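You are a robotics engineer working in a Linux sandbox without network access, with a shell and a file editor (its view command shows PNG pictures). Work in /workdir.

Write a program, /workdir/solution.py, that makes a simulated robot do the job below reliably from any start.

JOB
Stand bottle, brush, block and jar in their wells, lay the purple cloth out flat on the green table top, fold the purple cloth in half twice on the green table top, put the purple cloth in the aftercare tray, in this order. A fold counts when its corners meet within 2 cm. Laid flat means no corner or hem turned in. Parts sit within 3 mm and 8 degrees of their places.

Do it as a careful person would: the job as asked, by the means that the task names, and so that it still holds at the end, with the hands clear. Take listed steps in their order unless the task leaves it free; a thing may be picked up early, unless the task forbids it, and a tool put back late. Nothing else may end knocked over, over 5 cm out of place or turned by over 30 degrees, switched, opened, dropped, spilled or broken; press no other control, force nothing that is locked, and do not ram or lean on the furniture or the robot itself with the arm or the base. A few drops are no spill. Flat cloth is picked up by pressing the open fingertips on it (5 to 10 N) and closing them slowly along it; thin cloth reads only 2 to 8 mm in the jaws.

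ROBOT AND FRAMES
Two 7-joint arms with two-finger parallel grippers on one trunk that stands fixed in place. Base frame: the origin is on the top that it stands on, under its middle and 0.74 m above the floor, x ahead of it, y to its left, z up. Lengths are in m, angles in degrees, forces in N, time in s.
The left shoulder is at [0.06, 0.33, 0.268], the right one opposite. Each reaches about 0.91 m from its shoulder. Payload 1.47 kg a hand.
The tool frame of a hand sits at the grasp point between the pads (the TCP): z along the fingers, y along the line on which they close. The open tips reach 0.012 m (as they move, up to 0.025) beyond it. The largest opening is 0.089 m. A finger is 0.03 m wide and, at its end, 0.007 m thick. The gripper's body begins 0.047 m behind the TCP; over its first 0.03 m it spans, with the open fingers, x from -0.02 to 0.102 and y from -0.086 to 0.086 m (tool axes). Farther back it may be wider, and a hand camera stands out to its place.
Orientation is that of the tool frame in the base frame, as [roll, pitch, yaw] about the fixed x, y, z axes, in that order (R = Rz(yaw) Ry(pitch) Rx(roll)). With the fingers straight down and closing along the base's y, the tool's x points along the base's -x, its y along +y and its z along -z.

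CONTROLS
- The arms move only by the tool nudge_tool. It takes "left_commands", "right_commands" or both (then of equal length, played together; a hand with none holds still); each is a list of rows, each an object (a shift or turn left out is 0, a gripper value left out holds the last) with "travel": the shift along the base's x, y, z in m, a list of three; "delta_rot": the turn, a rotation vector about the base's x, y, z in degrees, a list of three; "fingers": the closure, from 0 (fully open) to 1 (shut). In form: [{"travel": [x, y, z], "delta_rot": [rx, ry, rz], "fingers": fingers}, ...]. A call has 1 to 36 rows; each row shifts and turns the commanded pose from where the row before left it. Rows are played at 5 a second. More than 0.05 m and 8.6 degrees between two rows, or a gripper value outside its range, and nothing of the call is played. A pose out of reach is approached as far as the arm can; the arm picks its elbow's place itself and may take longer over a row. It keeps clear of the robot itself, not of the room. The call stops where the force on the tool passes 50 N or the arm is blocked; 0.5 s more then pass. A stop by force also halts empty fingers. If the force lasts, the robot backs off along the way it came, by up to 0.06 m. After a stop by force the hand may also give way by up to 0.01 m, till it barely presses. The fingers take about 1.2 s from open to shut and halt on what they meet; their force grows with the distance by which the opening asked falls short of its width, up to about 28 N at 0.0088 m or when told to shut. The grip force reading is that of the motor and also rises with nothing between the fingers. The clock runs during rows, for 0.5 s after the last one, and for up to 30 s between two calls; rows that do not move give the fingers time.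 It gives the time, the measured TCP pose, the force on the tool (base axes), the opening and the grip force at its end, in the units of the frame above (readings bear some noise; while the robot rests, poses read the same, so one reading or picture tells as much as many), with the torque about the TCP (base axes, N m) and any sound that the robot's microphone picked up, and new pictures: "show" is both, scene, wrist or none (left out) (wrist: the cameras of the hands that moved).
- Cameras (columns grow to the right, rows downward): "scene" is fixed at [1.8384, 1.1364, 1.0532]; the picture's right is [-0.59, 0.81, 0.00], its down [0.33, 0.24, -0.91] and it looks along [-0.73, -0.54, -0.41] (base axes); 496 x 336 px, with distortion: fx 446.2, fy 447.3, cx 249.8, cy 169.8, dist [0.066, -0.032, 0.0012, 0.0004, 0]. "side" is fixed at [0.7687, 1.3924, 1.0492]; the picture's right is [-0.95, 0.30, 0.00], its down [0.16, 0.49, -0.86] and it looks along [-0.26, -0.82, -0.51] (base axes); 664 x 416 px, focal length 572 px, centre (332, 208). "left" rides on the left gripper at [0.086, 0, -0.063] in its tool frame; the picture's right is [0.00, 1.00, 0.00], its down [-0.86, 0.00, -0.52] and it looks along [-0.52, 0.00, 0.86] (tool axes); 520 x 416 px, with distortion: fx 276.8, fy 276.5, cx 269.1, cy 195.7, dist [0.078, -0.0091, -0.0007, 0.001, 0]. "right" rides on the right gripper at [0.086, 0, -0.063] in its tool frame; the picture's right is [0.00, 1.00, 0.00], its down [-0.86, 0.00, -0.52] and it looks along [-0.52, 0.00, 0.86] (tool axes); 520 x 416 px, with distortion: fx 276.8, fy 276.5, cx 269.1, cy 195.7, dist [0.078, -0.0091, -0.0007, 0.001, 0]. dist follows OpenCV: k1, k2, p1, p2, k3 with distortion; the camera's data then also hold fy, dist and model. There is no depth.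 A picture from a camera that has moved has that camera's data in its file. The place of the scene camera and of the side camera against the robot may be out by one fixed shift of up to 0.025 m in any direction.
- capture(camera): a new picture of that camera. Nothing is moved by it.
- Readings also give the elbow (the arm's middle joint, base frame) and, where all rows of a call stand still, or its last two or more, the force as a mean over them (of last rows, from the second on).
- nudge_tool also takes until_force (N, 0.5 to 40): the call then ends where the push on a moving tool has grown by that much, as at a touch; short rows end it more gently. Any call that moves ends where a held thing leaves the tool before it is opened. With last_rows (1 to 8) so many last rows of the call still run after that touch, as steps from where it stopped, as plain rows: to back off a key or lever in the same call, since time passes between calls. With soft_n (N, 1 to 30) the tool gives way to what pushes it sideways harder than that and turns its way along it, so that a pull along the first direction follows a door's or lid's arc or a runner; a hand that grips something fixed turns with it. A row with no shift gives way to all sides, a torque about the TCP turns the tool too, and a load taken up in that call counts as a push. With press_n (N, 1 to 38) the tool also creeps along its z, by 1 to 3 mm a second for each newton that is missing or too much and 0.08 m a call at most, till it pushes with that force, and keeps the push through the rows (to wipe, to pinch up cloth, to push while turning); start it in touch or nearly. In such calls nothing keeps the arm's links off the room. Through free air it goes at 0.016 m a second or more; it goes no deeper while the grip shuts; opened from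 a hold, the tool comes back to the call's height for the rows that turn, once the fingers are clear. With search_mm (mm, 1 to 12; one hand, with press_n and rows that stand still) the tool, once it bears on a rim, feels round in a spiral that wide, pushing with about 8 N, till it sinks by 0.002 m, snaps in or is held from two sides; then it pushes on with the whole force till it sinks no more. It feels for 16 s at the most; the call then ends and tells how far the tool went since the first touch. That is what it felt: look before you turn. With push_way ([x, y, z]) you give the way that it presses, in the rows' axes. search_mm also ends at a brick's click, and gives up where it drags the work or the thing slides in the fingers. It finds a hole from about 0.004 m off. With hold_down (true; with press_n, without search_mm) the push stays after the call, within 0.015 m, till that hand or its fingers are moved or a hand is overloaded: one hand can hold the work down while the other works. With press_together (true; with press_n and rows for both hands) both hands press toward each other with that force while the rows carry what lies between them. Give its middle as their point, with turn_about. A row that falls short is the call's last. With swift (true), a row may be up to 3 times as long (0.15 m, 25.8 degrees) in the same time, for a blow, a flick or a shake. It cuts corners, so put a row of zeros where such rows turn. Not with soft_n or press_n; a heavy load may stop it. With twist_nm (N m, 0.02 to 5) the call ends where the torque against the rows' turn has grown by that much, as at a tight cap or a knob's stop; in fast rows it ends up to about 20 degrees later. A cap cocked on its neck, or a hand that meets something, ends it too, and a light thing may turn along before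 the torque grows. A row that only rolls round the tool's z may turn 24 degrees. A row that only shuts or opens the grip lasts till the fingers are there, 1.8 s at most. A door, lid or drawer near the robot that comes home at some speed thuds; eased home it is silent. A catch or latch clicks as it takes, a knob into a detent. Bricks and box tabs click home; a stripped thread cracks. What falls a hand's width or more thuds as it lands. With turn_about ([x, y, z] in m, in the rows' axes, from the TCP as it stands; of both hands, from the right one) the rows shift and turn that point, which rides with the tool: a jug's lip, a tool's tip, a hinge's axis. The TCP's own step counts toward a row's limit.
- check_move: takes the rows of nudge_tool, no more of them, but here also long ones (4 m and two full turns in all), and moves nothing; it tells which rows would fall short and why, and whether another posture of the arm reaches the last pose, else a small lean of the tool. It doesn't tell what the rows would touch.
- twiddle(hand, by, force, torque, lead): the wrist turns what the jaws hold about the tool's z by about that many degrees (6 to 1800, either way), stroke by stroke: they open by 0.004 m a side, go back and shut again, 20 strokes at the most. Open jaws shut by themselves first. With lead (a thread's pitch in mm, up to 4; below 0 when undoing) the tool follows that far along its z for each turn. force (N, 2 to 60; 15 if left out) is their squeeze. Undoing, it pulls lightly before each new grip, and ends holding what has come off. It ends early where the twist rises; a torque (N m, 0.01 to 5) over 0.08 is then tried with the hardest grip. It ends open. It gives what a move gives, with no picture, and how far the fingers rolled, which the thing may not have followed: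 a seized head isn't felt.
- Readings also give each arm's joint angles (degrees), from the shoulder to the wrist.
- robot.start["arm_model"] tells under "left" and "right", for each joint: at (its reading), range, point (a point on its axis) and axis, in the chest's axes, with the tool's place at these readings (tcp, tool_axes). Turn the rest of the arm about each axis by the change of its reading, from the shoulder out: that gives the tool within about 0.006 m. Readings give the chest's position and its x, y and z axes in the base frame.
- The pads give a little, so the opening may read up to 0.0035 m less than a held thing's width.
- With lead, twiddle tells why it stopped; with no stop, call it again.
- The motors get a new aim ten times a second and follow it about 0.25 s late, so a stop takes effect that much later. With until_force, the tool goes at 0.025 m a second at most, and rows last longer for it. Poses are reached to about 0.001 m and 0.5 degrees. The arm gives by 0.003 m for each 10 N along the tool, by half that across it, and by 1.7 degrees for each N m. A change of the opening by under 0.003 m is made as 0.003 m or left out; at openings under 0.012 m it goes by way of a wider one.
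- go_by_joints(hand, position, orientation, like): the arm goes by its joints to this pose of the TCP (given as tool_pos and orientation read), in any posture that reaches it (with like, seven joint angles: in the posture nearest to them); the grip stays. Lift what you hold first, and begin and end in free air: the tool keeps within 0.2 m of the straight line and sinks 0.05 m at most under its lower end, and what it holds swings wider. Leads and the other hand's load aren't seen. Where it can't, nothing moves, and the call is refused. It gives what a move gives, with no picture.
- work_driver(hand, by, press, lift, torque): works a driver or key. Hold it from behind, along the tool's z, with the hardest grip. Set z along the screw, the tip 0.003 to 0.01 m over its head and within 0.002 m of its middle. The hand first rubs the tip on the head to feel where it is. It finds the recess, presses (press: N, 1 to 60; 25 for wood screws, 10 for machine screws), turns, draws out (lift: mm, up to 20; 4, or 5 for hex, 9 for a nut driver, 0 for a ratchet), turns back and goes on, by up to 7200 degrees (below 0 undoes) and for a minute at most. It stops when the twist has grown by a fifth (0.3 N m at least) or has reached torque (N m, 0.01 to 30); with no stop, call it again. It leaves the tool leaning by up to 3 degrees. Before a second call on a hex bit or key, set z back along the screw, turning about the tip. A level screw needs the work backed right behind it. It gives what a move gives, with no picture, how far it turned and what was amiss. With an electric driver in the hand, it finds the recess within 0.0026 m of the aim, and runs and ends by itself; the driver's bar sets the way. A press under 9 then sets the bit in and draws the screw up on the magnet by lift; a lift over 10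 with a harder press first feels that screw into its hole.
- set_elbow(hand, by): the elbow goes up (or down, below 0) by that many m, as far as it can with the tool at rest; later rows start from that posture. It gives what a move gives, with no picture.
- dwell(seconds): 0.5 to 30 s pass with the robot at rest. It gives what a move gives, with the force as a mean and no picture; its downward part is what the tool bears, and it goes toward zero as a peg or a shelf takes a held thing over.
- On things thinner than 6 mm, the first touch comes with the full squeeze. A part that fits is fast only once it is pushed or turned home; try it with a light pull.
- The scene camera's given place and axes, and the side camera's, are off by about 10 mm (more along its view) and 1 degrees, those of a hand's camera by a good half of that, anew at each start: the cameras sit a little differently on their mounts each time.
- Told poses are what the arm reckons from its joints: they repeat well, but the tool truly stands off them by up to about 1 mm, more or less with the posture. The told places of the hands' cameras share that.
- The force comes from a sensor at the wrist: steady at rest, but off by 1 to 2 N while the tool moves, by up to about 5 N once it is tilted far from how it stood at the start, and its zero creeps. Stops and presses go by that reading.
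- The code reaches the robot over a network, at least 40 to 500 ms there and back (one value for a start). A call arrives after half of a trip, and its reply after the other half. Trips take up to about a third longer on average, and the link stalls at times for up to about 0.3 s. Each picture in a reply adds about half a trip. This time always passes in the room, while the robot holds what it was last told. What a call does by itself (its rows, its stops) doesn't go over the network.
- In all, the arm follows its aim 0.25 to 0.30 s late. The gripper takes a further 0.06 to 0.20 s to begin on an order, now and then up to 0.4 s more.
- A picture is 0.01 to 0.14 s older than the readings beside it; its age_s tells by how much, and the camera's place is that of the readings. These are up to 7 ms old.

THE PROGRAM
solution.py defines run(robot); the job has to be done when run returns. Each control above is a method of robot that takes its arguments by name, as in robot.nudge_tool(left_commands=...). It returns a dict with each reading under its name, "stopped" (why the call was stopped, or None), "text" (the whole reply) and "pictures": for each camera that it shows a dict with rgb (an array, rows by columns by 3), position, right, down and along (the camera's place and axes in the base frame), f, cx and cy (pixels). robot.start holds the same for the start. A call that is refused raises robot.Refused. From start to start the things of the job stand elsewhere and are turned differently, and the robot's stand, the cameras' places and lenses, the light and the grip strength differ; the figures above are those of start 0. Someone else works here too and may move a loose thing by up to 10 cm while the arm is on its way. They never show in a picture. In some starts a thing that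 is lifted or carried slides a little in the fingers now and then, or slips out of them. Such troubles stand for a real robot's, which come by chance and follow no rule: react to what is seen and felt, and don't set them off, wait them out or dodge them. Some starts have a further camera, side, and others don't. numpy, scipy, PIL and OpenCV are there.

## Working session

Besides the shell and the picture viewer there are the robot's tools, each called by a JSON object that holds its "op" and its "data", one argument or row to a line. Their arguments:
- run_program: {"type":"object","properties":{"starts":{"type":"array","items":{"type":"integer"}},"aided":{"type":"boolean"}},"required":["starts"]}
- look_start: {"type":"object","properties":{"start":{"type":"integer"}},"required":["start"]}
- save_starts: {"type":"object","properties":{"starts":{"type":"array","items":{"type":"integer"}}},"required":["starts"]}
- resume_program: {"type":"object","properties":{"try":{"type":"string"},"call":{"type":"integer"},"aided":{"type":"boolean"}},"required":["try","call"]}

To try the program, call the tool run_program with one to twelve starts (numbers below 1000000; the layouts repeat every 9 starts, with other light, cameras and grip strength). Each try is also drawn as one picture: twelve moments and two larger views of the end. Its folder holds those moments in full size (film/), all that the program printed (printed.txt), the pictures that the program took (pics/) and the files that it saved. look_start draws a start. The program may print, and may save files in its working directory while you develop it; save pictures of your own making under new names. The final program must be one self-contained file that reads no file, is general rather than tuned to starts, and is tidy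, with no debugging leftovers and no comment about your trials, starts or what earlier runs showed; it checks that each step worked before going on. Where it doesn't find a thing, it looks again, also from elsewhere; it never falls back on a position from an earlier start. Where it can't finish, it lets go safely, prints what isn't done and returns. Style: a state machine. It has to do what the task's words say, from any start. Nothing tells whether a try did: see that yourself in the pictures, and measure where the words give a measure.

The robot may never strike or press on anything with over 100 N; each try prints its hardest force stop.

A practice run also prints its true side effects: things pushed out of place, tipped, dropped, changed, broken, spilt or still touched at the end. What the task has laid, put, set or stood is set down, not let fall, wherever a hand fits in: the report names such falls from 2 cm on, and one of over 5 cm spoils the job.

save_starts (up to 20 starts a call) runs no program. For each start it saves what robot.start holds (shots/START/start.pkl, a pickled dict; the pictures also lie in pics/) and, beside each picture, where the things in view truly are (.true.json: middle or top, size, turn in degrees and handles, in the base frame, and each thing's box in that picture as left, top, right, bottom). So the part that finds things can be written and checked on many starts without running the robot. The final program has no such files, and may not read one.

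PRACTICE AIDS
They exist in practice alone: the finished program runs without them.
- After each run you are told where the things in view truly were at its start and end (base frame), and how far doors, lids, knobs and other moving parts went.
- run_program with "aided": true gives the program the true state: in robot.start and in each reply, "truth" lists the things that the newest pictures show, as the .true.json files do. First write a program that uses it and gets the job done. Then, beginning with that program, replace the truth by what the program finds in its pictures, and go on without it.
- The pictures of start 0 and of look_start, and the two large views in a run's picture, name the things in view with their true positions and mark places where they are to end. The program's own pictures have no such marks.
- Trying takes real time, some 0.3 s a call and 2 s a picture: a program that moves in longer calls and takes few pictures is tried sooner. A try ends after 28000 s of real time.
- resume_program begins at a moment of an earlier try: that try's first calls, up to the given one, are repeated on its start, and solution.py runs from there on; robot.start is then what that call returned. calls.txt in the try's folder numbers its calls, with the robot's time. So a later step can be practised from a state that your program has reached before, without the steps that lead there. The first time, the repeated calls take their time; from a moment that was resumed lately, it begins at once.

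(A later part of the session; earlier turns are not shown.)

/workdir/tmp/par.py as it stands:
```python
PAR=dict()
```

```bash
cd /workdir && cat src/i_fold.py
```

```text
# ---------------------------------------------------------------- ways of the hands with the cloth

EDGE_PINCH, HEM_PINCH = 0.028, 0.036
MOST_SHIFT = 0.04  # of the wooden tray, to make room
FOLD_SKEW = 0.5  # lets the lower layer reach farther, by what the outside of the second fold takes up


def tips_at(point, R):
    """The pose that puts the shut fingertips at the point."""
    return Pose(np.asarray(point, float) - TIP * R[:, 2], R)


def bar_paths(bars, first, yaws):
    """Each hand's poses at the ends of a bar, given as rows of (middle, bearing, roll, length).

    The hand `first` has the end from which the bearing runs; the roll points the fingers to its right.
    """
    second = HANDS[1 - HANDS.index(first)]
    return {hand: [tips_at(middle + end * length / 2 * heading(angle),
                           turn(heading(angle), -roll) @ hand_axes(angle + yaw))
                   for middle, angle, roll, length in bars]
            for hand, end, yaw in zip((first, second), (-1, 1), yaws)}


def ways_to_hold(bars, firsts=("left",)):
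    """The paths for a bar, with each hand's camera facing either way along it."""
    return (bar_paths(bars, first, yaws) for first in firsts for yaws in ((180, 180), (0, 180), (180, 0), (0, 0)))


def flat_spot(obstacles, edge):
    """Where the cloth can be swept out with the most room at its sides, and that room."""
    half = CLOTH_SIDE / 2
    border = block_points(np.linspace(-half - 0.05, half, 34), (-half, half), (0.012,))
    y, yaw = block_points(np.arange(-0.22, -0.03, 0.003), range(-12, 13, 2), (0,)).T[:2]
    axes = turn(UP, yaw[:, None])
    middles = np.c_[edge - 0.018 - half * np.abs(axes[:, 0, :2]).sum(1), y, 0 * y]
    points = middles[:, None] + border @ axes.transpose(0, 2, 1)
    room = np.min([box.distance(points).min(1) for box in obstacles], 0)
    best = (np.minimum(room, 0.035) - 0.0007 * np.abs(yaw) - 0.05 * np.abs(y + 0.13)).argmax()
    return Pose(middles[best], axes[best]), room[best]


def easing_push(board, tray, edge):
    """Where along the wooden tray's right side to push and how far, for the most room from the least shift."""
    def merit(push):
        along, depth = push
        shift = depth * WoodenTray.stance ** 2 / (WoodenTray.stance ** 2 + along ** 2)
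        pushed = board.nudged(np.array([0, shift, 0, 0, 0, np.degrees(shift * along) / WoodenTray.stance ** 2]))
        room = flat_spot([Box(pushed, WoodenTray.size), Box(tray, Tray.size)], edge)[1]
        return min(room, 0.021) - 0.1 * shift - (shift > MOST_SHIFT)

    return max(itertools.product(np.linspace(-0.135, 0.135, 5), np.arange(0.012, 0.07, 0.005)), key=merit)


def drawing_way(cloth, spot, scene):
    """From a pinch near the middle of the cloth's right edge, off any rim, across the spot to the aftercare tray."""
    R, middle = hand_axes(180), cloth.middle[0] - 0.012
    others = [box for box in scene.obstacles() if box.pose is not scene.board]

    def pinch_at(x, inset):
        edge = cloth.outline[np.abs(cloth.outline[:, 0] - x) < 0.015]
        return np.array([x, edge[edge[:, 1] < edge[:, 1].mean(), 1].max() + inset + EDGE_PINCH / 2, 0])

    def room(point):
        pads = point + block_points((-0.015, 0.015), np.linspace(-1, 1, 5) * (EDGE_PINCH / 2 + 0.008), (0,))
        beyond = (np.abs(scene.board.local(pads)[:, :2]) - np.array(WoodenTray.size[:2]) / 2).max(1)
        return min(np.abs(beyond + 0.005).min() - 0.005, hand_clearance([tips_at(point, R)], EDGE_PINCH, others), 0.008)

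    reach = min(0.06, 0.3 * np.ptp(cloth.outline[:, 0]))
    grips = [(dx, inset, pinch_at(middle + dx, inset))
             for dx in np.linspace(-reach, reach, 25) for inset in (0.008, 0.02, 0.035, 0.05, 0.07)]
    _, grip = max(((min(room(p), 2 * room(p)) - 0.1 * abs(dx) - 0.3 * inset, p) for dx, inset, p in grips), key=rating)
    x = spot.p[0] + grip[0] - middle - 0.004
    end = np.array([x, scene.tray.apply((x - scene.tray.p[0], 0.097, 0))[1] + 0.05, 0.004])
    farthest = np.array([x, max(end[1] - 0.022, spot.p[1] - 0.13), 0.008])
    end[1] = max(end[1], farthest[1])
    print('draw', grip, room(grip), end)
    return [tips_at(p, R) for p in (grip + 0.035 * UP, grip + 0.05 * UP, at_height(0.4 * end + 0.6 * grip, 0.06),
                                    farthest + (0, 0.06, 0.032), farthest, end)]


def laying_bars(a, b, inset, turned_over, spot):
    """From a pinch at the ends of the hem a-b, up till the cloth hangs free, and out over the table's edge."""
    inward = np.cross(unit(b - a), UP)
    middle, span = (a + b) / 2 + (inset + HEM_PINCH / 2) * inward, np.linalg.norm(b - a) - 0.018 - inset
    end = bearing(spot.R[:, 0]) - 90
    twist = wrap(bearing(b - a) - end + 180 * turned_over)
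    pinch = [(middle + z * UP, end + twist, 0, span) for z in (0.15, 0.012)]
    lift = [(middle + 0.02 * inward + 0.05 * UP, end + twist, 0),
            (0.7 * spot.apply((0, 0, 0.2)) + 0.3 * at_height(middle, 0.2), end + 0.75 * twist, 0),
            (spot.apply((-0.02, 0, 0.28)), end + 0.2 * twist, 15)]
    sweep = [(-0.09, 0.28, 28), (-0.168, 0.248, 35), (-0.088, 0.219, 28), (-0.009, 0.183, 21), (0.062, 0.136, 14),
             (0.103, 0.101, 8), (0.132, 0.076, 3), (0.153, 0.056, 0), (0.167, 0.04, 0), (0.176, 0.025, 0),
             (0.182, 0.012, 0)]
    return pinch + [(*bar, span - 0.004) for bar in lift + [(spot.apply((u, 0, z)), end, roll) for u, z, roll in sweep]]


def laying_plans(hems, spot):
    """For each hem, the likeliest first, the ways to take it; turning the cloth over comes second."""
    options = [(flaw + 0.02 * turned_over, a, b, turned_over) for flaw, a, b in hems for turned_over in (False, True)]
    return [[paths for inset in (0.004, 0.015) for paths in ways_to_hold(laying_bars(a, b, inset, turned_over, spot))]
            for _, a, b, turned_over in sorted(options, key=rating)]


def pulling_bars(cloth, spot):
    """Fingertips stroke the near corners outward, press on them, and draw the cloth back to the spot.

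    Where the near hem is not whole, they press on the nearest stretch of cloth that is wide enough.
    """
    def bars(near, down, hold, inner_span, span):
        start, end = bearing(near.R[:, 0]) - 90, bearing(spot.R[:, 0]) - 90
        return [(near.apply(down + 0.15 * UP), start, 0, inner_span), (near.apply(down), start, 0, inner_span),
                (near.apply(hold), start, 0, span), (spot.apply(hold - (CLOTH_SIDE / 2, 0, 0)), end, 0, span + 0.002)]

    right, left = cloth.corners[[0, 3]]
    if abs(cloth.sides[3] - CLOTH_SIDE) < 0.025:
        near = Pose((right + left) / 2, turn(UP, bearing(left - right) - 90))
        down, hold = block_points((0.035, 0.007), (0,), (0.004,))
        return bars(near, down, hold, CLOTH_SIDE - 0.085, CLOTH_SIDE - 0.024)
    near, across = cloth.near_side, np.linspace(-1, 1, 59) * (CLOTH_SIDE / 2 - 0.022)
    for depth in np.arange(0.014, 0.15, 0.01):
        covered = across[cloth.covers(near.apply(block_points((depth,), across, (0,)))) > 0.007]
        if len(covered) and np.ptp(covered) > 0.15:
            hold = np.array([depth, (covered[0] + covered[-1]) / 2, 0.012])
            return bars(near, hold + 0.01 * UP, hold, np.ptp(covered), np.ptp(covered))
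    return None


def halving_bars(near, far, crease):
    """From a pinch at both ends of the cloth's middle line, up, and out toward the left to the crease's place."""
    middle, span = (near + far) / 2, np.linalg.norm(far - near) - 0.022
    start = bearing(far - near) + FOLD_SKEW
    lift = [(middle + z * UP, start, 0, span) for z in (0.15, 0.012, 0.15)]
    sweep = [(-0.215, 0.145, 12), (-0.215, 0.136, 20), (-0.135, 0.112, 24), (-0.07, 0.064, 25), (-0.032, 0.032, 25),
             (-0.012, 0.016, 25), (-0.004, 0.009, 25), (0, 0.005, 25)]
    return lift + [(crease + (0, y, z), 0, roll, span) for y, z, roll in sweep]


SCOOP_ROLL = 32
STRIP_OVERHANG, PACKET_OVERHANG = 0.014, 0.010


def shift_to_edge(cloth, length, edge, overhang):
    """Where to press on the folded cloth and where to slide that place, unless its end overhangs as it should."""
    far = cloth.far_side
    if abs(far.p[0] - edge - overhang) < 0.0065 and abs(cloth.angle) < 5:
        return None
    goal = Pose(np.array([edge + overhang, far.p[1], 0]), np.eye(3))
    back = Pose(np.array([-0.036 if goal.p[0] > far.p[0] else 0.04 - length, 0, 0]), np.eye(3))
    return far @ back, goal @ back


def scoop_pose(point, axes, roll, opening):
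    """The pose, rolled from those axes toward the table, that puts the far fingertip's inner edge at the point."""
    R = turn((0, 1, 0), roll) @ axes
    outward = R[:, 1] * np.sign(R[0, 1])
    return Pose(point - (tip_reach(opening) + 0.0015) * R[:, 2] - opening / 2 * outward, R)


def scoop_at(brink, axes, depth):
    """Poses that bring one finger up under cloth that overhangs the table's edge, and those in which they shut."""
    way = [(0.03, 0.17), (0.03, 0.02), (0.03, -0.031), (0.007, -0.031),
           (0.003, -0.004), (-0.001, 0.007), (-0.005, 0.009)]
    come = [scoop_pose(brink + (x, 0, z), axes, SCOOP_ROLL - 14 * (z > 0.1), MAX_OPENING) for x, z in way]
    shut = [scoop_pose(brink + (-0.005 - (depth - 0.005) * share ** 2, 0, 0.009), axes, SCOOP_ROLL,
                       MAX_OPENING + share * (0.003 - MAX_OPENING)) for share in np.linspace(0, 1, 9)[1:]]
    return come, shut


def page_turn(hand, far, near, edge):
    """Poses that scoop up the hem at `far`, turn it over onto `near`, and come away; the hands lean apart."""
    axes, brink = hand_axes(270 if hand == "left" else 90, -13), np.array([edge, far[1], 0])
    held = brink + (-0.013, 0, 0.009)
    laid = near + (far[0] - edge + 0.024, 0, 0.017)
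    bow = ((0.15, 0.035), (0.35, 0.072), (0.55, 0.083), (0.79, 0.074), (0.9, 0.045), (0.968, 0.018), (1, 0))
    arc = [scoop_pose(held + share * (laid - held) + z * UP, axes,
                      SCOOP_ROLL - (SCOOP_ROLL + 5) * min(1, 1.4 * share), 0.003) for share, z in bow]
    away = [arc[-1].shifted((x, 0, z)) for x, z in ((-0.024, 0), (-0.024, 0.04), (0.06, 0.11))]
    return *scoop_at(brink, axes, 0.013), arc, away


def stowing_way(crease, edge, tray):
    """Poses that scoop up the packet by its crease, swing it round to face the tray, and draw it over the rim."""
    def crease_at(point, angle, roll):
        return tips_at(point, turn(heading(angle + 90), roll) @ hand_axes(angle + 90))

    def compartment(y, z):
        return tray.apply((Tray.compartment_x + 0.005, y, z))

    brink, end = np.array([edge, crease[1], 0]), bearing(tray.R[:, 0]) - 90
    middle = crease - (0.07, 0, 0)
    pivot = [crease_at(middle + share ** 2 * (compartment(0.24, 0) - middle) + 0.05 * heading(share * end)
                       + (0.03 * np.sin(np.pi * share), 0, 0.02), share * end, SCOOP_ROLL * (1 - share / 2))
             for share in (0.25, 0.5, 0.75, 1)]
    bow = ((0.13, 0.045, 16), (0.03, 0.05, 10), (-0.03, 0.035, 2), (crease[0] - edge - 0.062, 0.018, 0))
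    over = [crease_at(compartment(y, z), end, roll) for y, z, roll in bow]
    return *scoop_at(brink, hand_axes(90), 0.008), pivot + over, [over[-1].raised(0.1)]
```

```bash
cd /workdir && cat src/h_cloth.py && cat dev/j.sh && cat dev/sum.py && ls runs/099_start104 | head -50 && grep -n "STATE\|TRUE\|cloth\|pinched" runs/099_start104/log.txt | cut -c1-220 | sed -n 25,90p
```

```text
# ---------------------------------------------------------------- the cloth's outline

CLOTH_SIDE = 0.277
BLUR = 0.004  # what the rounding of its corners in a picture takes off a side


@dataclass(frozen=True, eq=False)
class Patch:
    """The cloth as one picture shows it."""
    outline: np.ndarray  # on the table, counterclockwise, 2 mm a point
    cut: np.ndarray  # the points where it runs out of sight

    @staticmethod
    def seen_in(view, z=0.002):
        purple = cv2.morphologyEx((view.labels == PURPLE).astype(np.uint8), cv2.MORPH_OPEN, np.ones((3, 3)))
        mask = cv2.dilate(purple, np.ones((5, 5))) & (view.tint[..., 1] > 0.22)
        mask = cv2.resize(cv2.GaussianBlur(mask * 255.0, (0, 0), 0.7), None, fx=2, fy=2) > 110
        contours = cv2.findContours(mask.astype(np.uint8), cv2.RETR_EXTERNAL, cv2.CHAIN_APPROX_NONE)[0]
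        for contour in sorted(contours, key=cv2.contourArea, reverse=True)[:3]:
            pixels = contour[:, 0] / 2 - 0.25
            ring = view.on_plane(np.vstack([pixels, pixels[:1]]), z) * (1, 1, 0)
            area = cv2.contourArea(ring[:, :2].astype(np.float32), oriented=True)
            if abs(area) > 0.003 and over_table(ring).mean() > 0.3:
                near = pixels[:, None] + block_points((-4, 4), (-4, 4), (0,))[:, :2]
                cut = ring[:-1][(view.label_at(near) == HIDDEN).any(1)]
                ring = ndimage.gaussian_filter1d(ring[::int(np.sign(area))], 1.5, axis=0, mode="wrap")
                run = np.r_[0, np.cumsum(np.linalg.norm(np.diff(ring, axis=0), axis=1))]
                outline = np.stack([np.interp(np.arange(0, run[-1], 0.002), run, axis) for axis in ring.T], 1)
                return Patch(outline, cut)
        return None

    @property
    def area(self):
        return cv2.contourArea(self.outline[:, :2].astype(np.float32))

    @property
    def middle(self):
        return (self.outline.min(0) + self.outline.max(0)) / 2

    @property
    def angle(self):
        return wrap(cv2.minAreaRect(self.outline[:, :2].astype(np.float32))[2], 90)

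    @property
    def near_side(self):
        """The middle of the near side of the tightest rectangle round it, facing the far one."""
        R = turn(UP, self.angle)
        low, high = (self.outline @ R).min(0), (self.outline @ R).max(0)
        return Pose(R @ (low[0], (low[1] + high[1]) / 2, 0), R)

    @property
    def far_side(self):
        """The middle of its far side, with the axes of near_side."""
        near = self.near_side
        local = near.local(self.outline)
        middle = local[(np.abs(local[:, 1]) < 0.03) & (local[:, 0] > local[:, 0].mean())]
        return near @ Pose(np.array([np.median(middle[:, 0]), 0, 0]), np.eye(3))

    @property
    def corners(self):
        """The outermost points toward the near right, far right, far left and near left."""
        diagonals = np.array([heading(self.angle + k) for k in (-135, -45, 45, 135)])
        return self.outline[(self.outline @ diagonals.T).argmax(0)]

    @property
    def sides(self):
        """The lengths of the right, far, left and near side."""
        return np.linalg.norm(np.roll(self.corners, -1, 0) - self.corners, axis=1)

    def covers(self, points):
        """How far inside the outline each point lies."""
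        ring = self.outline[:, :2].astype(np.float32)
        return np.array([cv2.pointPolygonTest(ring, (float(x), float(y)), True) for x, y, _ in points])

    def is_rectangle(self, length, width, tolerance):
        """Whether it is an even rectangle of that length along x and that width, with all its corners."""
        corners = self.corners
        diagonals = np.linalg.norm(corners[:2] - corners[2:], axis=1)
        quad = cv2.contourArea(corners[:, :2].astype(np.float32))
        length, width = length - BLUR, width - BLUR
        return (np.abs(self.sides - (length, width, length, width)).max() < tolerance
                and np.abs(diagonals - np.hypot(length, width)).max() < 1.3 * tolerance
                and abs(self.area - quad) < tolerance * (length + width) / 2)

    def hems(self, facing):
        """Pairs of corners with a whole side of the cloth between them, as (flaw, corner, corner).

        The flaw is the smaller, the cleaner a side is and the more it looks along `facing`.
        Going from the first corner to the second, the cloth lies on the right.
        """
        ring = self.outline
        back, ahead = unit(np.roll(ring, 10, 0) - ring), unit(np.roll(ring, -10, 0) - ring)
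        sharp = np.sum(back * ahead, 1) - 2 * (np.cross(ahead, back)[:, 2] < 0)
        tips = np.flatnonzero((sharp == ndimage.maximum_filter1d(sharp, 17, mode="wrap")) & (sharp > -0.65))
        found = []
        for i, j in itertools.permutations(tips, 2):
            edge = np.roll(ring, -i, 0)[:(j - i) % len(ring) + 1]
            length, inward = np.linalg.norm(ring[j] - ring[i]), np.cross(UP, unit(ring[j] - ring[i]))
            flaw = (abs(length - CLOTH_SIDE) + 0.5 * np.abs((edge - ring[i]) @ inward).max()
                    + 0.015 * (abs(sharp[i]) + abs(sharp[j])) + 0.008 * (1 + inward @ facing))
            if flaw < 0.09 and 0.17 < length < CLOTH_SIDE + 0.015:
                found.append((flaw, ring[j], ring[i]))
        print('hems', [(round(f, 3), a[:2].round(3).tolist(), b[:2].round(3).tolist()) for f, a, b in sorted(found, key=rating)[:3]])
        return sorted(found, key=rating)[:3]


class TableEdge:
    """The middle of the table's far edge, which runs along the y axis of its pose."""

    @staticmethod
    def outline(view, pose):
        strip = rectangle(0.05, 0.21, 0)[[0, 1, 3, 2]] - (0.05, 0, 0)
        return samples_within(visible_samples(view, pose, strip, (1, 1, 1), PURPLE), (-0.001, -0.2, -1), (1, 0.2, 1))
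#!/bin/bash
cd /workdir; echo "PAR=dict($1)" > tmp/par.py; shift; python3 dev/build.py tmp/par.py dev/log.py dev/truth.py dev/trace.py "$@"; python3 -c "import ast;ast.parse(open('solution.py').read())"
# sum.py RUN : one line a start: states (short), troubles, final corner spread
import sys,glob,re
S=dict(SURVEY='S',FIND_PARTS='f',REACH_PART='r',GRIP_PART='g',CARRY_PART='',SEAT_PART='s',CHECK_PART='',PUT_BACK_PART='B',SET_DOWN_PART='d',FIND_CLOTH='.',MAKE_ROOM='M',DRAW_CLOTH='D',LAY_FLAT='L',PULL_BACK='P',FOLD_ONCE='1',FOLD_TWICE='2',STOW_CLOTH='T',CHECK_TRAY='c',SHIFT_CLOTH='h',LET_GO='',SHAKE_OUT='K',FINISH='!')
for r in sorted(glob.glob('/workdir/runs/%s_*'%sys.argv[1])):
    L=open(r+'/log.txt').read().split('\n');o='';tr=[];last=''
    for l in L:
        if l.startswith('STATE'):
            s=l.split()[1]
            if s in('FOLD_TWICE','STOW_CLOTH','FINISH') and last:
                C=eval(last[last.index('[['):last.index(']]')+2]);d=eval(last.split('dist ')[1].split(' {')[0])
                o+='(%d)'%(max(d[2],d[3]) if s=='FOLD_TWICE' and d[2]<100 else max(d) if s!='FOLD_TWICE' else max(d[0],d[5]));last=''
            o+=S.get(s,'<'+s+'>')
        elif l.startswith('> TRUE cloth [['): last=l
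        elif re.match(r'> [A-Z_]+:',l) or 'Error' in l: tr.append(l[2:100]);o+='X'
    print(r.split('/')[-1],'L%d'%(int(r.split('start')[1])%9),o)
    for t in dict.fromkeys(tr): print('     ',tr.count(t),'x',t)
calls.txt
film
film.png
log.txt
pics
printed.txt
solution.py
v002_left.pkl
v006_left.pkl
v008_right.pkl
v012_right.pkl
v017_right.pkl
v021_right.pkl
v024_right.pkl
v030_right.pkl
v036_right.pkl
v040_right.pkl
v043_right.pkl
v049_right.pkl
v058_right.pkl
v062_right.pkl
v065_right.pkl
v070_right.pkl
v072_right.pkl
v076_right.pkl
v079_right.pkl
v084_right.pkl
v086_right.pkl
v092_left.pkl
v105_right.pkl
v124_right.pkl
v138_right.pkl
v140_right.pkl
v165_right.pkl
v185_right.pkl
v208_right.pkl
v228_right.pkl
v246_right.pkl
v264_right.pkl
v282_right.pkl
153:STATE CHECK_PART 182.6 n 83
156:STATE FIND_PARTS 182.6 n 84
163:STATE FIND_CLOTH 186.4 n 86
171:> cloth [[0.2036, 0.1426], [0.4724, 0.157], [0.4611, 0.3186], [0.1951, 0.2995]] [0.2692 0.162  0.2667 0.1572] 0.609
172:> TRUE cloth [[463, 172, 6], [462, 318, 6], [196, 299, 8], [204, 143, 7]] dist [146, 296, 261, 267, 312, 156] {'lies_open': 0.6}
173:STATE MAKE_ROOM 197.9 n 92
174:STATE DRAW_CLOTH 197.9 n 92
183:> pinched [0.0022]
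187:STATE FIND_CLOTH 222.9 n 102
192:> cloth [[0.2484, -0.2013], [0.4999, -0.1713], [0.4967, -0.0046], [0.2251, -0.0284]] [0.2533 0.1668 0.2726 0.1745] 0.769
194:> TRUE cloth [[412, -138, 1], [499, -5, 3], [224, -29, 1], [343, -179, 1]] dist [159, 217, 80, 276, 234, 191] {'lies_open': 0.79}
195:STATE LAY_FLAT 230.2 n 105
210:> pinched [0.0019, 0.003]
215:STATE FIND_CLOTH 267.2 n 121
220:> cloth [[0.3396, -0.2623], [0.5483, -0.2471], [0.5484, 0.0183], [0.3242, 0.0091]] [0.2092 0.2654 0.2243 0.2719] 0.78
221:> TRUE cloth [[340, -265, 1], [552, -248, -65], [561, 23, -49], [325, 9, 4]] dist [223, 366, 274, 272, 350, 242] {'lies_open': 0.82}
222:STATE PULL_BACK 274.8 n 124
235:STATE FIND_CLOTH 300.5 n 135
242:> cloth [[0.2518, -0.247], [0.5236, -0.2479], [0.5247, 0.0273], [0.2518, 0.0261]] [0.2718 0.2751 0.2729 0.2731] 0.984
243:> TRUE cloth [[247, -252, 1], [523, -253, 2], [525, 24, 2], [250, 24, 4]] dist [276, 392, 276, 277, 389, 275] {'lies_open': 1.0}
244:STATE FOLD_ONCE 308.7 n 140
259:> pinched [0.003, 0.0022]
264:STATE FIND_CLOTH 359.1 n 157
274:> cloth [[0.265, -0.1219], [0.5365, -0.1108], [0.5432, 0.0521], [0.2618, 0.0165]] [0.2717 0.163  0.2837 0.1385] 0.552
276:> TRUE cloth [[265, -125, 1], [539, -114, 1], [567, -40, 5], [299, -119, 1]] dist [274, 314, 35, 79, 240, 279] {'lies_open': 0.56}
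277:STATE LAY_FLAT 371.4 n 165
289:> pinched [0.0022, 0.0011]
296:STATE FIND_CLOTH 408.3 n 179
304:> cloth [[0.356, -0.0928], [0.5662, -0.0269], [0.5481, 0.0252], [0.3331, 0.0716]] [0.2203 0.0551 0.2199 0.166 ] 0.344
305:> TRUE cloth [[356, -68, 14], [563, 3, -53], [350, -7, 7], [403, 57, 5]] dist [229, 62, 134, 222, 179, 83] {'lies_open': 0.36}
306:STATE PULL_BACK 417.7 n 185
322:STATE FIND_CLOTH 448.0 n 199
333:> cloth [[0.2614, -0.195], [0.4971, -0.1384], [0.5087, -0.0951], [0.2628, -0.0351]] [0.2424 0.0449 0.2531 0.1598] 0.352
335:> TRUE cloth [[268, -166, 10], [510, -94, 2], [270, -105, 6], [334, -52, 10]] dist [253, 61, 132, 240, 181, 83] {'lies_open': 0.37}
336:STATE LAY_FLAT 463.7 n 208
349:> pinched [0.0, 0.0015]
350:> LAY_FLAT: the fingers have not caught the cloth
352:STATE LET_GO 486.9 n 218
360:STATE FIND_CLOTH 496.7 n 225
365:> cloth [[0.2477, -0.1788], [0.4817, -0.1523], [0.503, -0.1067], [0.2689, -0.021]] [0.2355 0.0502 0.2493 0.1592] 0.344
367:> TRUE cloth [[260, -150, 5], [504, -106, 1], [268, -96, 6], [336, -48, 10]] dist [248, 55, 127, 236, 178, 83] {'lies_open': 0.36}
368:STATE LAY_FLAT 502.5 n 228
379:> pinched [0.0, 0.0015]
380:> LAY_FLAT: the fingers have not caught the cloth
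382:STATE LET_GO 523.8 n 236
390:STATE FIND_CLOTH 533.5 n 243
395:> cloth [[0.2351, -0.1584], [0.4584, -0.169], [0.499, -0.1248], [0.2791, -0.0056]] [0.2236 0.06   0.25   0.159 ] 0.343
397:> TRUE cloth [[253, -133, 4], [499, -119, 2], [266, -79, 6], [341, -41, 10]] dist [246, 56, 127, 236, 176, 84] {'lies_open': 0.36}
398:STATE LAY_FLAT 539.3 n 246
409:> pinched [0.0, 0.003]
410:> LAY_FLAT: the fingers have not caught the cloth
412:STATE LET_GO 560.1 n 254
420:STATE FIND_CLOTH 570.0 n 261
425:> cloth [[0.2254, -0.1398], [0.4539, -0.1735], [0.4926, -0.1341], [0.2846, 0.0043]] [0.231  0.0553 0.2498 0.1558] 0.338
427:> TRUE cloth [[246, -109, 1], [493, -129, 2], [264, -66, 8], [343, -36, 10]] dist [248, 47, 122, 238, 177, 85] {'lies_open': 0.35}
428:STATE LAY_FLAT 575.8 n 264
439:> pinched [0.0, 0.0041]
440:> LAY_FLAT: the fingers have not caught the cloth
442:STATE LET_GO 597.0 n 272
450:STATE FIND_CLOTH 607.0 n 279
455:> cloth [[0.2186, -0.1228], [0.4361, -0.1806], [0.4854, -0.1434], [0.2936, 0.013]] [0.225  0.0618 0.2476 0.1552] 0.332
457:> TRUE cloth [[243, -98, 4], [487, -142, 2], [261, -57, 5], [346, -32, 10]] dist [248, 45, 122, 241, 179, 89] {'lies_open': 0.35}
458:STATE LAY_FLAT 612.9 n 282
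469:> pinched [0.0, 0.0044]
470:> LAY_FLAT: the fingers have not caught the cloth
472:STATE FINISH 634.3 n 290
```

```bash
cd /workdir && sed -n 244,277p runs/099_start104/log.txt | cut -c1-330; cat dev/cl.py; python3 dev/cl.py 099_start104:140,165,185
```

```text
STATE FOLD_ONCE 308.7 n 140
> pair 0.030080015776283775
  #141 312s go_by  r p[0.5759, 0.044, 0.4844] F[-1.2, -1.5, -1.1] w0.0888 q[-48, -5, 74, 105, -94, -6, -44]  
  #142 314s go_by  r p[0.6491, -0.0727, 0.3797] F[-1.0, -0.5, -0.2] w0.0888 q[-42, 8, 70, 109, -59, 26, -1]  
  #143 316s go_by  r p[0.5131, -0.1088, 0.1751] F[-0.1, -0.1, 0.3] w0.0888 q[-34, 21, 65, 113, -22, 60, 42]  
  #144 318s nudge  r p[0.5135, -0.1089, 0.1754] F[-0.2, 0.0, 0.3] w0.0355 q[-34, 21, 66, 113, -22, 60, 42]  
  #145 320s go_by  l p[0.3124, -0.0107, 0.1637] F[0.0, 0.2, 0.3] w0.0022 q[-6, 5, 64, 124, -12, 63, 37]  
  #146 322s go_by  l p[0.2629, -0.112, 0.1754] F[0.0, 0.2, 0.1] w0.0022 q[-9, 42, 88, 115, -45, 71, 98]  
  #147 323s nudge  l p[0.2622, -0.1107, 0.1752] F[-0.1, 0.2, 0.2] w0.0355 q[-10, 42, 89, 116, -45, 70, 98]  
  #148 325s nudge  l p[0.2623, -0.1108, 0.0375] F[0.0, 0.0, 0.1] w0.0355 q[1, 50, 70, 120, -60, 56, 105] r p[0.5132, -0.1093, 0.0376] F[-0.4, 0.1, 0.4] w0.0355 q[-21, 35, 50, 118, -39, 44, 52]  
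  #149 327s nudge {'until_force': 4.8999999999999995} l p[0.2627, -0.1109, 0.0265] F[0.2, -0.1, 1.8] w0.0355 q[2, 50, 68, 120, -61, 55, 106] STOP stopped in row 5 (left hand): the force on the tool changed by as much as was asked 
  #150 329s nudge {'until_force': 4.8999999999999995} r p[0.5132, -0.1088, 0.0265] F[-0.6, -0.1, 1.9] w0.0355 q[-20, 36, 48, 118, -40, 43, 53] STOP stopped in row 5 (right hand): the force on the tool changed by as much as was asked 
  #151 330s nudge {'press_n': 7, 'push_way': [0, 0, -1]} l p[0.2627, -0.112, 0.0262] F[-0.2, 1.8, 8.7] w0.0359 q[2, 51, 68, 120, -61, 55, 106] r p[0.514, -0.1084, 0.0262] F[-1.4, -0.7, 6.3] w0.0359 q[-20, 36, 48, 118, -40, 43, 53]  
  #152 348s nudge {'press_n': 7, 'push_way': [0, 0, -1]} l p[0.2632, -0.1123, 0.0262] F[0.5, 0.5, 6.2] w0.0030 q[3, 50, 67, 120, -60, 54, 106] r p[0.5139, -0.1083, 0.0265] F[-2.1, -0.3, 6.9] w0.0022 q[-20, 36, 48, 118, -40, 43, 52]  
  #153 349s nudge  l p[0.2627, -0.1109, 0.0287] F[0.5, -0.1, 0.2] w0.0030 q[2, 50, 67, 121, -60, 54, 105] r p[0.5132, -0.1094, 0.0285] F[-0.9, 0.5, 0.5] w0.0022 q[-20, 36, 48, 118, -39, 43, 52]  
> pinched [0.003, 0.0022]
  #154 353s nudge  l p[0.2698, -0.2094, 0.1604] F[0.5, 0.1, 0.0] w0.0030 q[-1, 46, 78, 114, -55, 46, 102] r p[0.5209, -0.2096, 0.1608] F[-0.8, 0.3, 0.4] w0.0022 q[-29, 19, 56, 114, -36, 70, 45]  
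  #155 356s nudge {'swift': True} l p[0.2696, 0.0083, 0.0289] F[0.6, 0.1, 0.1] w0.0030 q[-38, 42, 69, 152, -91, 16, 111] r p[0.5206, 0.0083, 0.0295] F[-1.1, -0.2, 2.7] w0.0022 q[15, 57, 44, 79, -52, 84, 69]  
  #156 357s nudge  l p[0.2698, 0.0219, 0.0294] F[-0.9, -0.5, 1.7] w0.0296 q[-41, 41, 70, 154, -90, 15, 108] r p[0.5209, 0.0214, 0.029] F[0.0, 0.0, 3.0] w0.0303 q[17, 58, 43, 75, -51, 85, 69]  
  #157 359s nudge  l p[0.2699, 0.0415, 0.0786] F[-0.2, 0.3, 0.2] w0.0296 q[-63, 44, 92, 161, -70, 23, 90] r p[0.5217, 0.0419, 0.0784] F[-0.1, 0.4, 0.3] w0.0300 q[21, 56, 43, 68, -49, 91, 66]  
STATE FIND_CLOTH 359.1 n 157
  check every row is in reach
  #159 362s nudge  l p[0.2701, 0.0413, 0.1714] F[-0.1, 0.0, 0.1] w0.0296 q[-68, 63, 109, 152, -43, 52, 74]  
  #160 364s go_by  l p[0.3147, 0.1015, 0.1659] F[-0.2, -0.2, 0.1] w0.0296 q[-76, 32, 122, 142, -29, 64, 43]  
  #161 365s go_by  l p[0.3027, 0.2196, 0.1916] F[0.3, -0.1, 0.4] w0.0296 q[-78, 28, 136, 146, -45, 94, 43]  
  #162 367s go_by  l p[0.4008, 0.2603, 0.2201] F[-0.3, 0.0, 0.2] w0.0296 q[-127, 30, 143, 140, -19, 65, 28]  
  #163 368s nudge  l p[0.3991, 0.2595, 0.2198] F[0.0, 0.0, 0.4] w0.0296 q[-127, 30, 143, 141, -19, 65, 28]  
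  #164 371s nudge  r p[0.3494, -0.0836, 0.3009] F[-0.3, -0.1, 0.0] w0.0888 q[-6, -36, 46, 131, 7, 68, 64]  
  #165 capture right FIND_CLOTH
> edge 1.0 31 0.5424171355706212
> cloth [[0.265, -0.1219], [0.5365, -0.1108], [0.5432, 0.0521], [0.2618, 0.0165]] [0.2717 0.163  0.2837 0.1385] 0.552
> hems [(np.float64(0.018), [0.536, -0.111], [0.265, -0.122]), (np.float64(0.02), [0.262, 0.017], [0.543, 0.052])]
> TRUE cloth [[265, -125, 1], [539, -114, 1], [567, -40, 5], [299, -119, 1]] dist [274, 314, 35, 79, 240, 279] {'lies_open': 0.56}
STATE LAY_FLAT 371.4 n 165
# cl.py RUN... : rectified top views of every FIND_CLOTH capture
exec(open('/workdir/dev/data.py').read())
def top(v,x0=0.14,x1=0.58,y0=-0.36,y1=0.08,res=0.00115,z=0.002):
    xs=np.arange(x1,x0,-res);ys=np.arange(y1,y0,-res)
    P=np.stack(np.broadcast_arrays(xs[:,None],ys[None,:],z),-1);px=v.project(P).astype(np.float32)
    im=cv2.remap(bgr(v),px[...,0],px[...,1],cv2.INTER_CUBIC)
    c=v.truth and tr_get(v.truth,'purple cloth')
    if c:
        for p in c['own_corners']: cv2.circle(im,(int((y1-p[1])/res),int((x1-p[0])/res)),4,(0,255,255),1)
    return im
if __name__=='__main__':
    ims=[]
    for a in sys.argv[1:]:
        run,_,ns=a.partition(':');V,fit=calibrated(run)
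        for n,v in V.items():
            if (str(n) in ns.split(',')) if ns else (v.tag=='FIND_CLOTH' and v.hand=='right'):
                im=top(v);cv2.putText(im,'%s #%d'%(run,n),(3,14),0,0.45,(0,0,0),1);ims.append(im)
    while len(ims)%4: ims.append(ims[0]*0)
    cv2.imwrite('/workdir/tmp/m.png',np.vstack([np.hstack(ims[i:i+4]) for i in range(0,len(ims),4)]))
```

View /workdir/tmp/m.png

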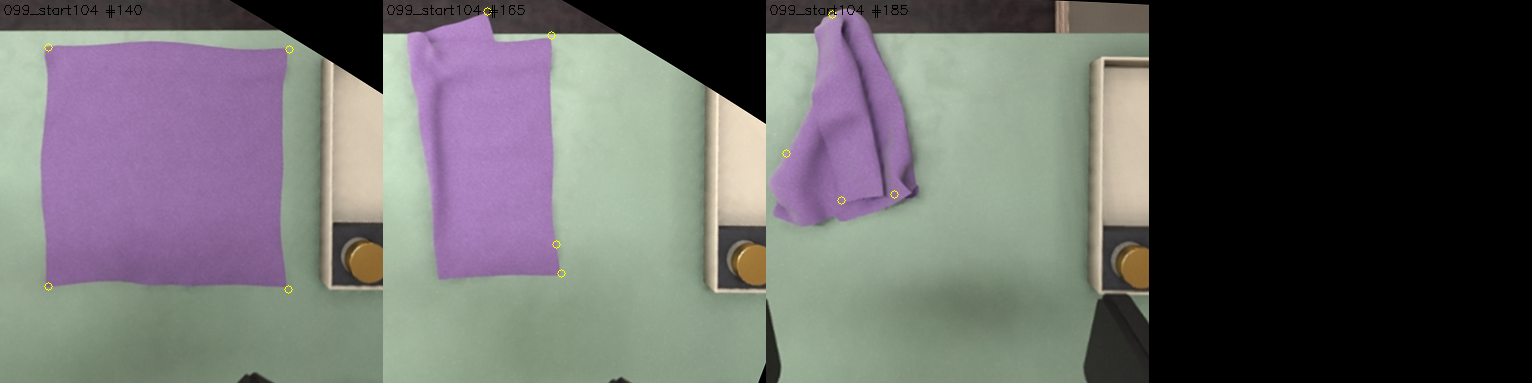

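```bash
cd /workdir && cat dev/sw1.py dev/trace.py dev/truth.py; cat dev/log.py | head -80; sed -n 148,160p runs/099_start104/calls.txt | cut -c1-200
```

```text
def corners(robot,tag):
    robot.capture(camera='scene')
    c=tr_get(robot.truth,'purple cloth');C=np.array(c['own_corners']);D=np.linalg.norm(C[:,None]-C,axis=-1)
    log('> C',tag,(C*1000).round().astype(int).tolist(),(np.sort(D[np.triu_indices(4,1)])[:2]*1000).round().astype(int).tolist())
OLD=[(-0.215, 0.145, 12), (-0.21, 0.128, 18), (-0.15, 0.106, 24), (-0.075, 0.062, 25),(-0.012, 0.016, 25), (0, 0.005, 25)]
B1=[(-0.215,0.145,12),(-0.215,0.136,20),(-0.135,0.112,24),(-0.07,0.064,25),(-0.032,0.032,25),(-0.012,0.016,25),(-0.004,0.009,25),(0,0.005,25)]
B2=[(-0.215,0.145,12),(-0.215,0.136,20),(-0.16,0.118,24),(-0.105,0.086,25),(-0.06,0.053,25),(-0.03,0.03,25),(-0.012,0.016,25),(-0.004,0.009,25),(0,0.005,25)]
S1=[(-0.215,0.145,12),(-0.215,0.13,18),(-0.12,0.106,24),(-0.065,0.062,25),(-0.012, 0.016, 25), (0, 0.005, 25)]
def run(robot):
    try:
        robot=Logged(robot);rig=Rig(robot)
        L,R=(rig.aim[h].apply(TIP*UP) for h in HANDS);mid=(L+R)/2;span=np.linalg.norm(R-L)
        first='left' if L[0]<R[0] else 'right'
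        crease=np.array([0.544-0.012-CLOTH_SIDE/2,mid[1]+0.105,0]);aim0=dict(rig.aim)
        def paths(bars):
            return min(ways_to_hold(bars,(first,)),key=lambda p:sum(np.linalg.norm(aim0[h].turn_to(p[h][0])) for h in HANDS))
        start=wrap(bearing(R-L),180)
        for name,prof,speed in PAR['V']:
            prof=globals()[prof] if isinstance(prof,str) else prof
            p=paths([(at_height(mid,0.15),start,0,span)]+[(crease+(0,y,z),0,r,span) for y,z,r in prof])
            k=2 if name=='CTRL' else 3
            rig.move({h:p[h][:k] for h in HANDS},0.1,rest=2)
            if k==3: corners(robot,'   hang')
            rig.move({h:p[h][k:] for h in HANDS},speed,rest=2,**({'swift':True} if speed>0.25 else {}))
            corners(robot,name)
            p=paths([(crease+(0,-0.03,0.05),0,15,span),(crease+(0,-0.08,0.13),0,5,span)])
            rig.move({h:p[h] for h in HANDS},0.1,rest=2)
    except Exception: log(traceback.format_exc())
def rows(self,paths,speed,_rows=Rig.rows):
    if speed<1: return _rows(self,paths,speed)
    return {h:[{'travel':(b.p-a.p).tolist(),'delta_rot':a.turn_to(b).tolist()} for a,b in zip([self.aim[h]]+p,p)] for h,p in paths.items()}
Rig.rows=rows
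# dev wrapper: logs states, prints and calls into log.txt
import builtins,traceback
np.set_printoptions(precision=4,suppress=True,linewidth=200)
def print(*a,**k): log('>',*a)
_step=Job.step
def step(self,state):
    self.rig.robot.tag=state.name;t=time.process_time()
    log('STATE',state.name,self.rig.reading.get('time_s'),'n',self.rig.robot.n)
    if state.name in PAR.get('stop',()): return State.DONE
    r=_step(self,state)
    T=self.rig.robot.truth;c=T and tr_get(T,'purple cloth')
    if c and state.name in('FIND_CLOTH','CHECK_TRAY'):
        C=np.array(c['own_corners']);D=np.linalg.norm(C[:,None]-C,axis=-1)
        log('> TRUE cloth',(C*1000).round().astype(int).tolist(),'dist',(D[np.triu_indices(4,1)]*1000).round().astype(int).tolist(),{k:v for k,v in c.items() if 'open' in k})
    if time.process_time()-t>3: log('  cpu %.1f'%(time.process_time()-t))
    return r
Job.step=step
def run(robot):
    try: Job(Logged(robot)).run()
    except Exception: log(traceback.format_exc())
_seat=Scene.well_in_view
def well_in_view(self,view,part,held):
    r=_seat(self,view,part,held);T=LOGGED[0].truth
    if T and tr_pose(T,part.name) and tr_pose(T,'aftercare tray'):
        t=tr_pose(T,part.name).p-part.seat(tr_pose(T,'aftercare tray')).p
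        log('> TRUE',part.name,'err of held-seat (mm)',(1e3*((held.p-r.p)-t)).round(1))
    return r
Scene.well_in_view=well_in_view
LOGGED=[]
def run(robot):
    try: LOGGED.append(Logged(robot));j=Job(LOGGED[0]);j.steps_done=PAR.get('folds',-1)+1;j.run()
    except Exception: log(traceback.format_exc())
_play=Rig.play
def play(self,rows,**o):
    r=_play(self,rows,**o)
    if self.robot.tag in PAR.get('film',()) and min(self.pose(h).p[2] for h in rows)<PAR.get('filmz',0.1):
        for h in rows: self.robot.capture(camera=h)
        c=self.robot.truth and tr_get(self.robot.truth,'purple cloth')
        if c: log('  corners',(np.array(c['own_corners'])*1000).round().astype(int).tolist())
    return r
Rig.play=play
def run(robot):
    try:
        LOGGED.append(Logged(robot));j=Job(LOGGED[0]);j.steps_done=PAR.get('folds',-1)+1
        if 'begin' not in PAR: return j.run()
        d=pickle.load(open('/workdir/tmp/prep_%s.pkl'%__import__('re').search(r'start(\d+)',__import__('os').getcwd())[1],'rb'))
        for h in HANDS: j.rig.cameras[h].mount,j.rig.cameras[h].tint=d[h][:2];j.rig.cameras[h].seat=Pose(*d[h][4:])
        j.scene.board=Pose(*d['left'][2:4]);j.scene.tray=Pose(*d['right'][2:4]);j.scene.edge=0.544
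        T=LOGGED[0].truth or []
        j.scene.tray=tr_pose(T,'aftercare tray') or j.scene.tray;j.scene.board=tr_pose(T,'wooden tray') or j.scene.board
        if 'PART' not in PAR['begin']: j.scene.seated=set(PARTS);j.expected=np.array(PAR.get('at',(0.36,-0.11,0)))
        state=State[PAR['begin']]
        while state is not State.DONE: state=j.step(state)
    except Exception: log(traceback.format_exc())
NAMES={'bottle':'chain wash bottle','brush':'chain brush','block':'buffing block','jar':'polish jar'}
def tr_get(truth,name):
    for t in truth:
        if t['name']==name and 'centre' in t: return t
def tr_pose(truth,name):
    t=tr_get(truth,NAMES.get(name,name))
    if t is None: return None
    return Pose(np.array([*t['centre'][:2],t['foot_top_z'][0]]),turn(UP,t['yaw']-90))
import pickle,time,sys
LOG=open('log.txt','w')
def log(*a):
    LOG.write(" ".join(map(str,a))+"\n");LOG.flush()
class Logged:
    def __init__(s,robot):
        s._r=robot;s.start=dict(robot.start);s.Refused=robot.Refused;s.truth=robot.start.get('truth');s.n=0;s.last=robot.start;s.tag=''
        if 'arm_model' not in s.start or 'left' not in s.start['pictures'] or 'right' not in s.start['pictures']:
            s.start['pictures']={h:robot.capture(camera=h)['pictures'][h] for h in HANDS}
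            s.start['arm_model']=pickle.load(open('/workdir/shots/0/start.pkl','rb'))['arm_model']
    def __getattr__(s,name):
        def call(**k):
            s.n+=1
            try: r=getattr(s._r,name)(**k)
            except s.Refused as e:
                log('  REFUSED',name,e,{a:np.round(b,3).tolist() for a,b in k.items() if a in('position','like')}); raise
            s.truth=r.get('truth') or s.truth
            if 'time_s' in r: s.last=r
            if name=='capture':
                pickle.dump(dict(pic=r['pictures'][k['camera']],cam=k['camera'],truth=s.truth,last={a:b for a,b in s.last.items() if a not in('pictures','text')},tag=s.tag,n=s.n),open('v%03d_%s.pkl'%(s.n,k['camera']),'wb'))
                log('  #%d capture'%s.n,k['camera'],s.tag)
            elif name=='check_move': log('  check',r['text'][:300])
            else:
                hs=[k['hand']] if 'hand' in k else [h for h in HANDS if h+'_commands' in k]
                o={a:b for a,b in k.items() if a not in('left_commands','right_commands','position','orientation','hand','like')}
                log('  #%d %.0fs %s'%(s.n,r['time_s'],name[:5]),o or '',*['%s p%s F%s w%.4f q%s'%(h[0],r[h+'_tool_pos'],r[h+'_force'],r[h+'_grip_width'],[round(x) for x in r[h+'_joint angles']]) for h in hs],('STOP '+r['stopped'].split(';')[0]) if r['stopped'] else '',r['text'].split('time_s')[0].strip() if not r['stopped'] else '',*[l for l in r['text'].split('\n') if 'sound' in l or 'heard' in l])
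            return r
        return call
148 325.3 s nudge_tool
149 327.0 s nudge_tool
150 328.7 s nudge_tool
151 330.0 s nudge_tool
152 347.9 s nudge_tool
153 348.9 s nudge_tool
154 353.2 s nudge_tool
155 355.5 s nudge_tool
156 357.0 s nudge_tool
157 359.1 s nudge_tool
158 359.5 s check_move
159 361.9 s nudge_tool
160 363.9 s go_by_joints
```

```bash
cd /workdir && for r in runs/09[7-9]_*; do echo -n "$r "; awk '/^STATE FOLD_ONCE/{f=1} f&&/TRUE cloth \[\[/{print; exit}' $r/log.txt | cut -c1-140; done
```

```text
runs/097_start99 > TRUE cloth [[255, -147, 3], [531, -150, 3], [533, -150, 1], [255, -145, 1]] dist [276, 278, 3, 3, 276, 278] {'lies_open': 0.53}
runs/098_start97 > TRUE cloth [[258, -161, 4], [534, -162, 3], [536, -162, 1], [257, -157, 1]] dist [276, 278, 5, 3, 277, 279] {'lies_open': 0.52}
runs/099_start102 > TRUE cloth [[254, -127, 4], [532, -127, 3], [534, -129, 1], [256, -124, 1]] dist [278, 280, 5, 3, 276, 278] {'lies_open': 0.53}
runs/099_start103 > TRUE cloth [[253, -139, 4], [531, -134, 4], [536, -138, 1], [258, -136, 1]] dist [278, 283, 7, 7, 273, 278] {'lies_open': 0.53}
runs/099_start104 > TRUE cloth [[265, -125, 1], [539, -114, 1], [567, -40, 5], [299, -119, 1]] dist [274, 314, 35, 79, 240, 279] {'lies_open': 0.56}
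runs/099_start106 > TRUE cloth [[255, -162, 6], [532, -162, 3], [535, -161, 1], [258, -157, 1]] dist [277, 280, 8, 4, 274, 277] {'lies_open': 0.52}
runs/099_start108 > TRUE cloth [[254, -149, 3], [531, -153, 3], [532, -153, 1], [256, -148, 1]] dist [277, 278, 3, 2, 275, 276] {'lies_open': 0.53}
runs/099_start109 > TRUE cloth [[256, -141, 5], [533, -142, 3], [536, -142, 1], [258, -138, 1]] dist [277, 280, 5, 4, 275, 278] {'lies_open': 0.53}
runs/099_start110 runs/099_start111 > TRUE cloth [[254, -126, 4], [530, -128, 4], [534, -129, 1], [256, -121, 1]] dist [276, 280, 6, 5, 274, 278] {'lies_open': 0.53}
runs/099_start112 > TRUE cloth [[255, -141, 3], [533, -140, 3], [535, -139, 1], [257, -137, 1]] dist [278, 280, 5, 3, 276, 278] {'lies_open': 0.52}
runs/099_start113 > TRUE cloth [[254, -126, 4], [531, -127, 3], [534, -129, 1], [255, -122, 1]] dist [277, 280, 5, 4, 276, 279] {'lies_open': 0.53}
runs/099_start115 > TRUE cloth [[254, -160, 6], [532, -157, 4], [537, -156, 1], [260, -159, 1]] dist [278, 283, 8, 6, 272, 277] {'lies_open': 0.53}
runs/099_start116 > TRUE cloth [[255, -144, 7], [531, -147, 3], [535, -148, 1], [257, -143, 1]] dist [276, 280, 6, 5, 274, 278] {'lies_open': 0.52}
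```

```bash
cd /workdir && for r in runs/09[7-9]_*; do n=$(awk '/^STATE FOLD_ONCE/{f=1} f&&/swift/{print $1; exit}' $r/log.txt | tr -d '#'); [ -z "$n" ] && continue; echo -n "$r "; awk -v n=$n '$1==n-1{a=$2} $1==n{printf "%.1f ", $2-a}' $r/calls.txt; awk '/^STATE FOLD_ONCE/{f=1} f&&/swift/{print prev; print; exit} {prev=$0}' $r/log.txt | grep -o 'q\[[^]]*\]' | tr '\n' ' '; echo; done
```

```text
runs/097_start99 1.7 q[24, 25, 48, 112, -19, 33, 80] q[86, 24, -72, 118, 4, 59, 13] q[-11, 20, 60, 159, -4, -7, 49] q[76, 56, -47, 87, 19, 67, 28] 
runs/098_start97 2.3 q[8, 47, 73, 106, -54, 47, 101] q[-34, 15, 56, 117, -34, 67, 40] q[-24, 38, 64, 147, -87, 12, 115] q[9, 52, 44, 87, -51, 80, 68] 
runs/099_start102 2.5 q[-1, 46, 78, 114, -56, 46, 102] q[-27, 18, 54, 114, -34, 69, 43] q[-38, 42, 69, 152, -91, 16, 112] q[16, 56, 42, 79, -50, 82, 68] 
runs/099_start103 2.3 q[21, 24, 50, 114, -18, 32, 79] q[72, 17, -54, 117, -6, 60, 21] q[-16, 20, 62, 160, -6, -7, 48] q[69, 52, -37, 84, 10, 68, 34] 
runs/099_start104 2.3 q[-1, 46, 78, 114, -55, 46, 102] q[-29, 19, 56, 114, -36, 70, 45] q[-38, 42, 69, 152, -91, 16, 111] q[15, 57, 44, 79, -52, 84, 69] 
runs/099_start106 2.6 q[27, 26, 45, 110, -19, 34, 80] q[74, 15, -58, 119, -7, 59, 20] q[-6, 20, 56, 157, -7, -6, 52] q[71, 50, -39, 90, 11, 64, 32] 
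runs/099_start108 2.2 q[25, 25, 47, 112, -19, 33, 80] q[86, 25, -72, 118, 5, 59, 12] q[-10, 20, 59, 158, -3, -6, 48] q[76, 56, -47, 87, 20, 67, 28] 
runs/099_start109 2.3 q[20, 25, 52, 114, -21, 33, 81] q[86, 26, -72, 117, 6, 60, 12] q[-15, 19, 62, 160, -8, -7, 51] q[76, 57, -48, 85, 21, 69, 28] 
runs/099_start111 2.2 q[-1, 44, 77, 115, -52, 44, 100] q[0, 12, 25, 115, -26, 65, 38] q[-35, 37, 66, 152, -88, 11, 110] q[26, 50, 24, 80, -37, 76, 62] 
runs/099_start112 2.3 q[23, 23, 48, 115, -17, 32, 78] q[74, 17, -56, 117, -6, 60, 21] q[-15, 20, 64, 160, 4, -7, 42] q[69, 53, -38, 85, 11, 67, 34] 
runs/099_start113 2.2 q[-1, 45, 78, 114, -54, 45, 101] q[-23, 17, 50, 114, -33, 69, 43] q[-35, 38, 67, 152, -88, 12, 111] q[16, 55, 40, 79, -49, 82, 68] 
runs/099_start115 2.4 q[8, 47, 74, 107, -54, 47, 102] q[-33, 15, 56, 118, -34, 66, 40] q[-26, 39, 64, 147, -88, 12, 115] q[9, 53, 44, 87, -52, 81, 69] 
runs/099_start116 1.6 q[4, 46, 75, 110, -54, 46, 101] q[-30, 17, 55, 115, -35, 69, 42] q[-29, 38, 65, 149, -88, 12, 113] q[12, 54, 43, 83, -50, 82, 68] 
```

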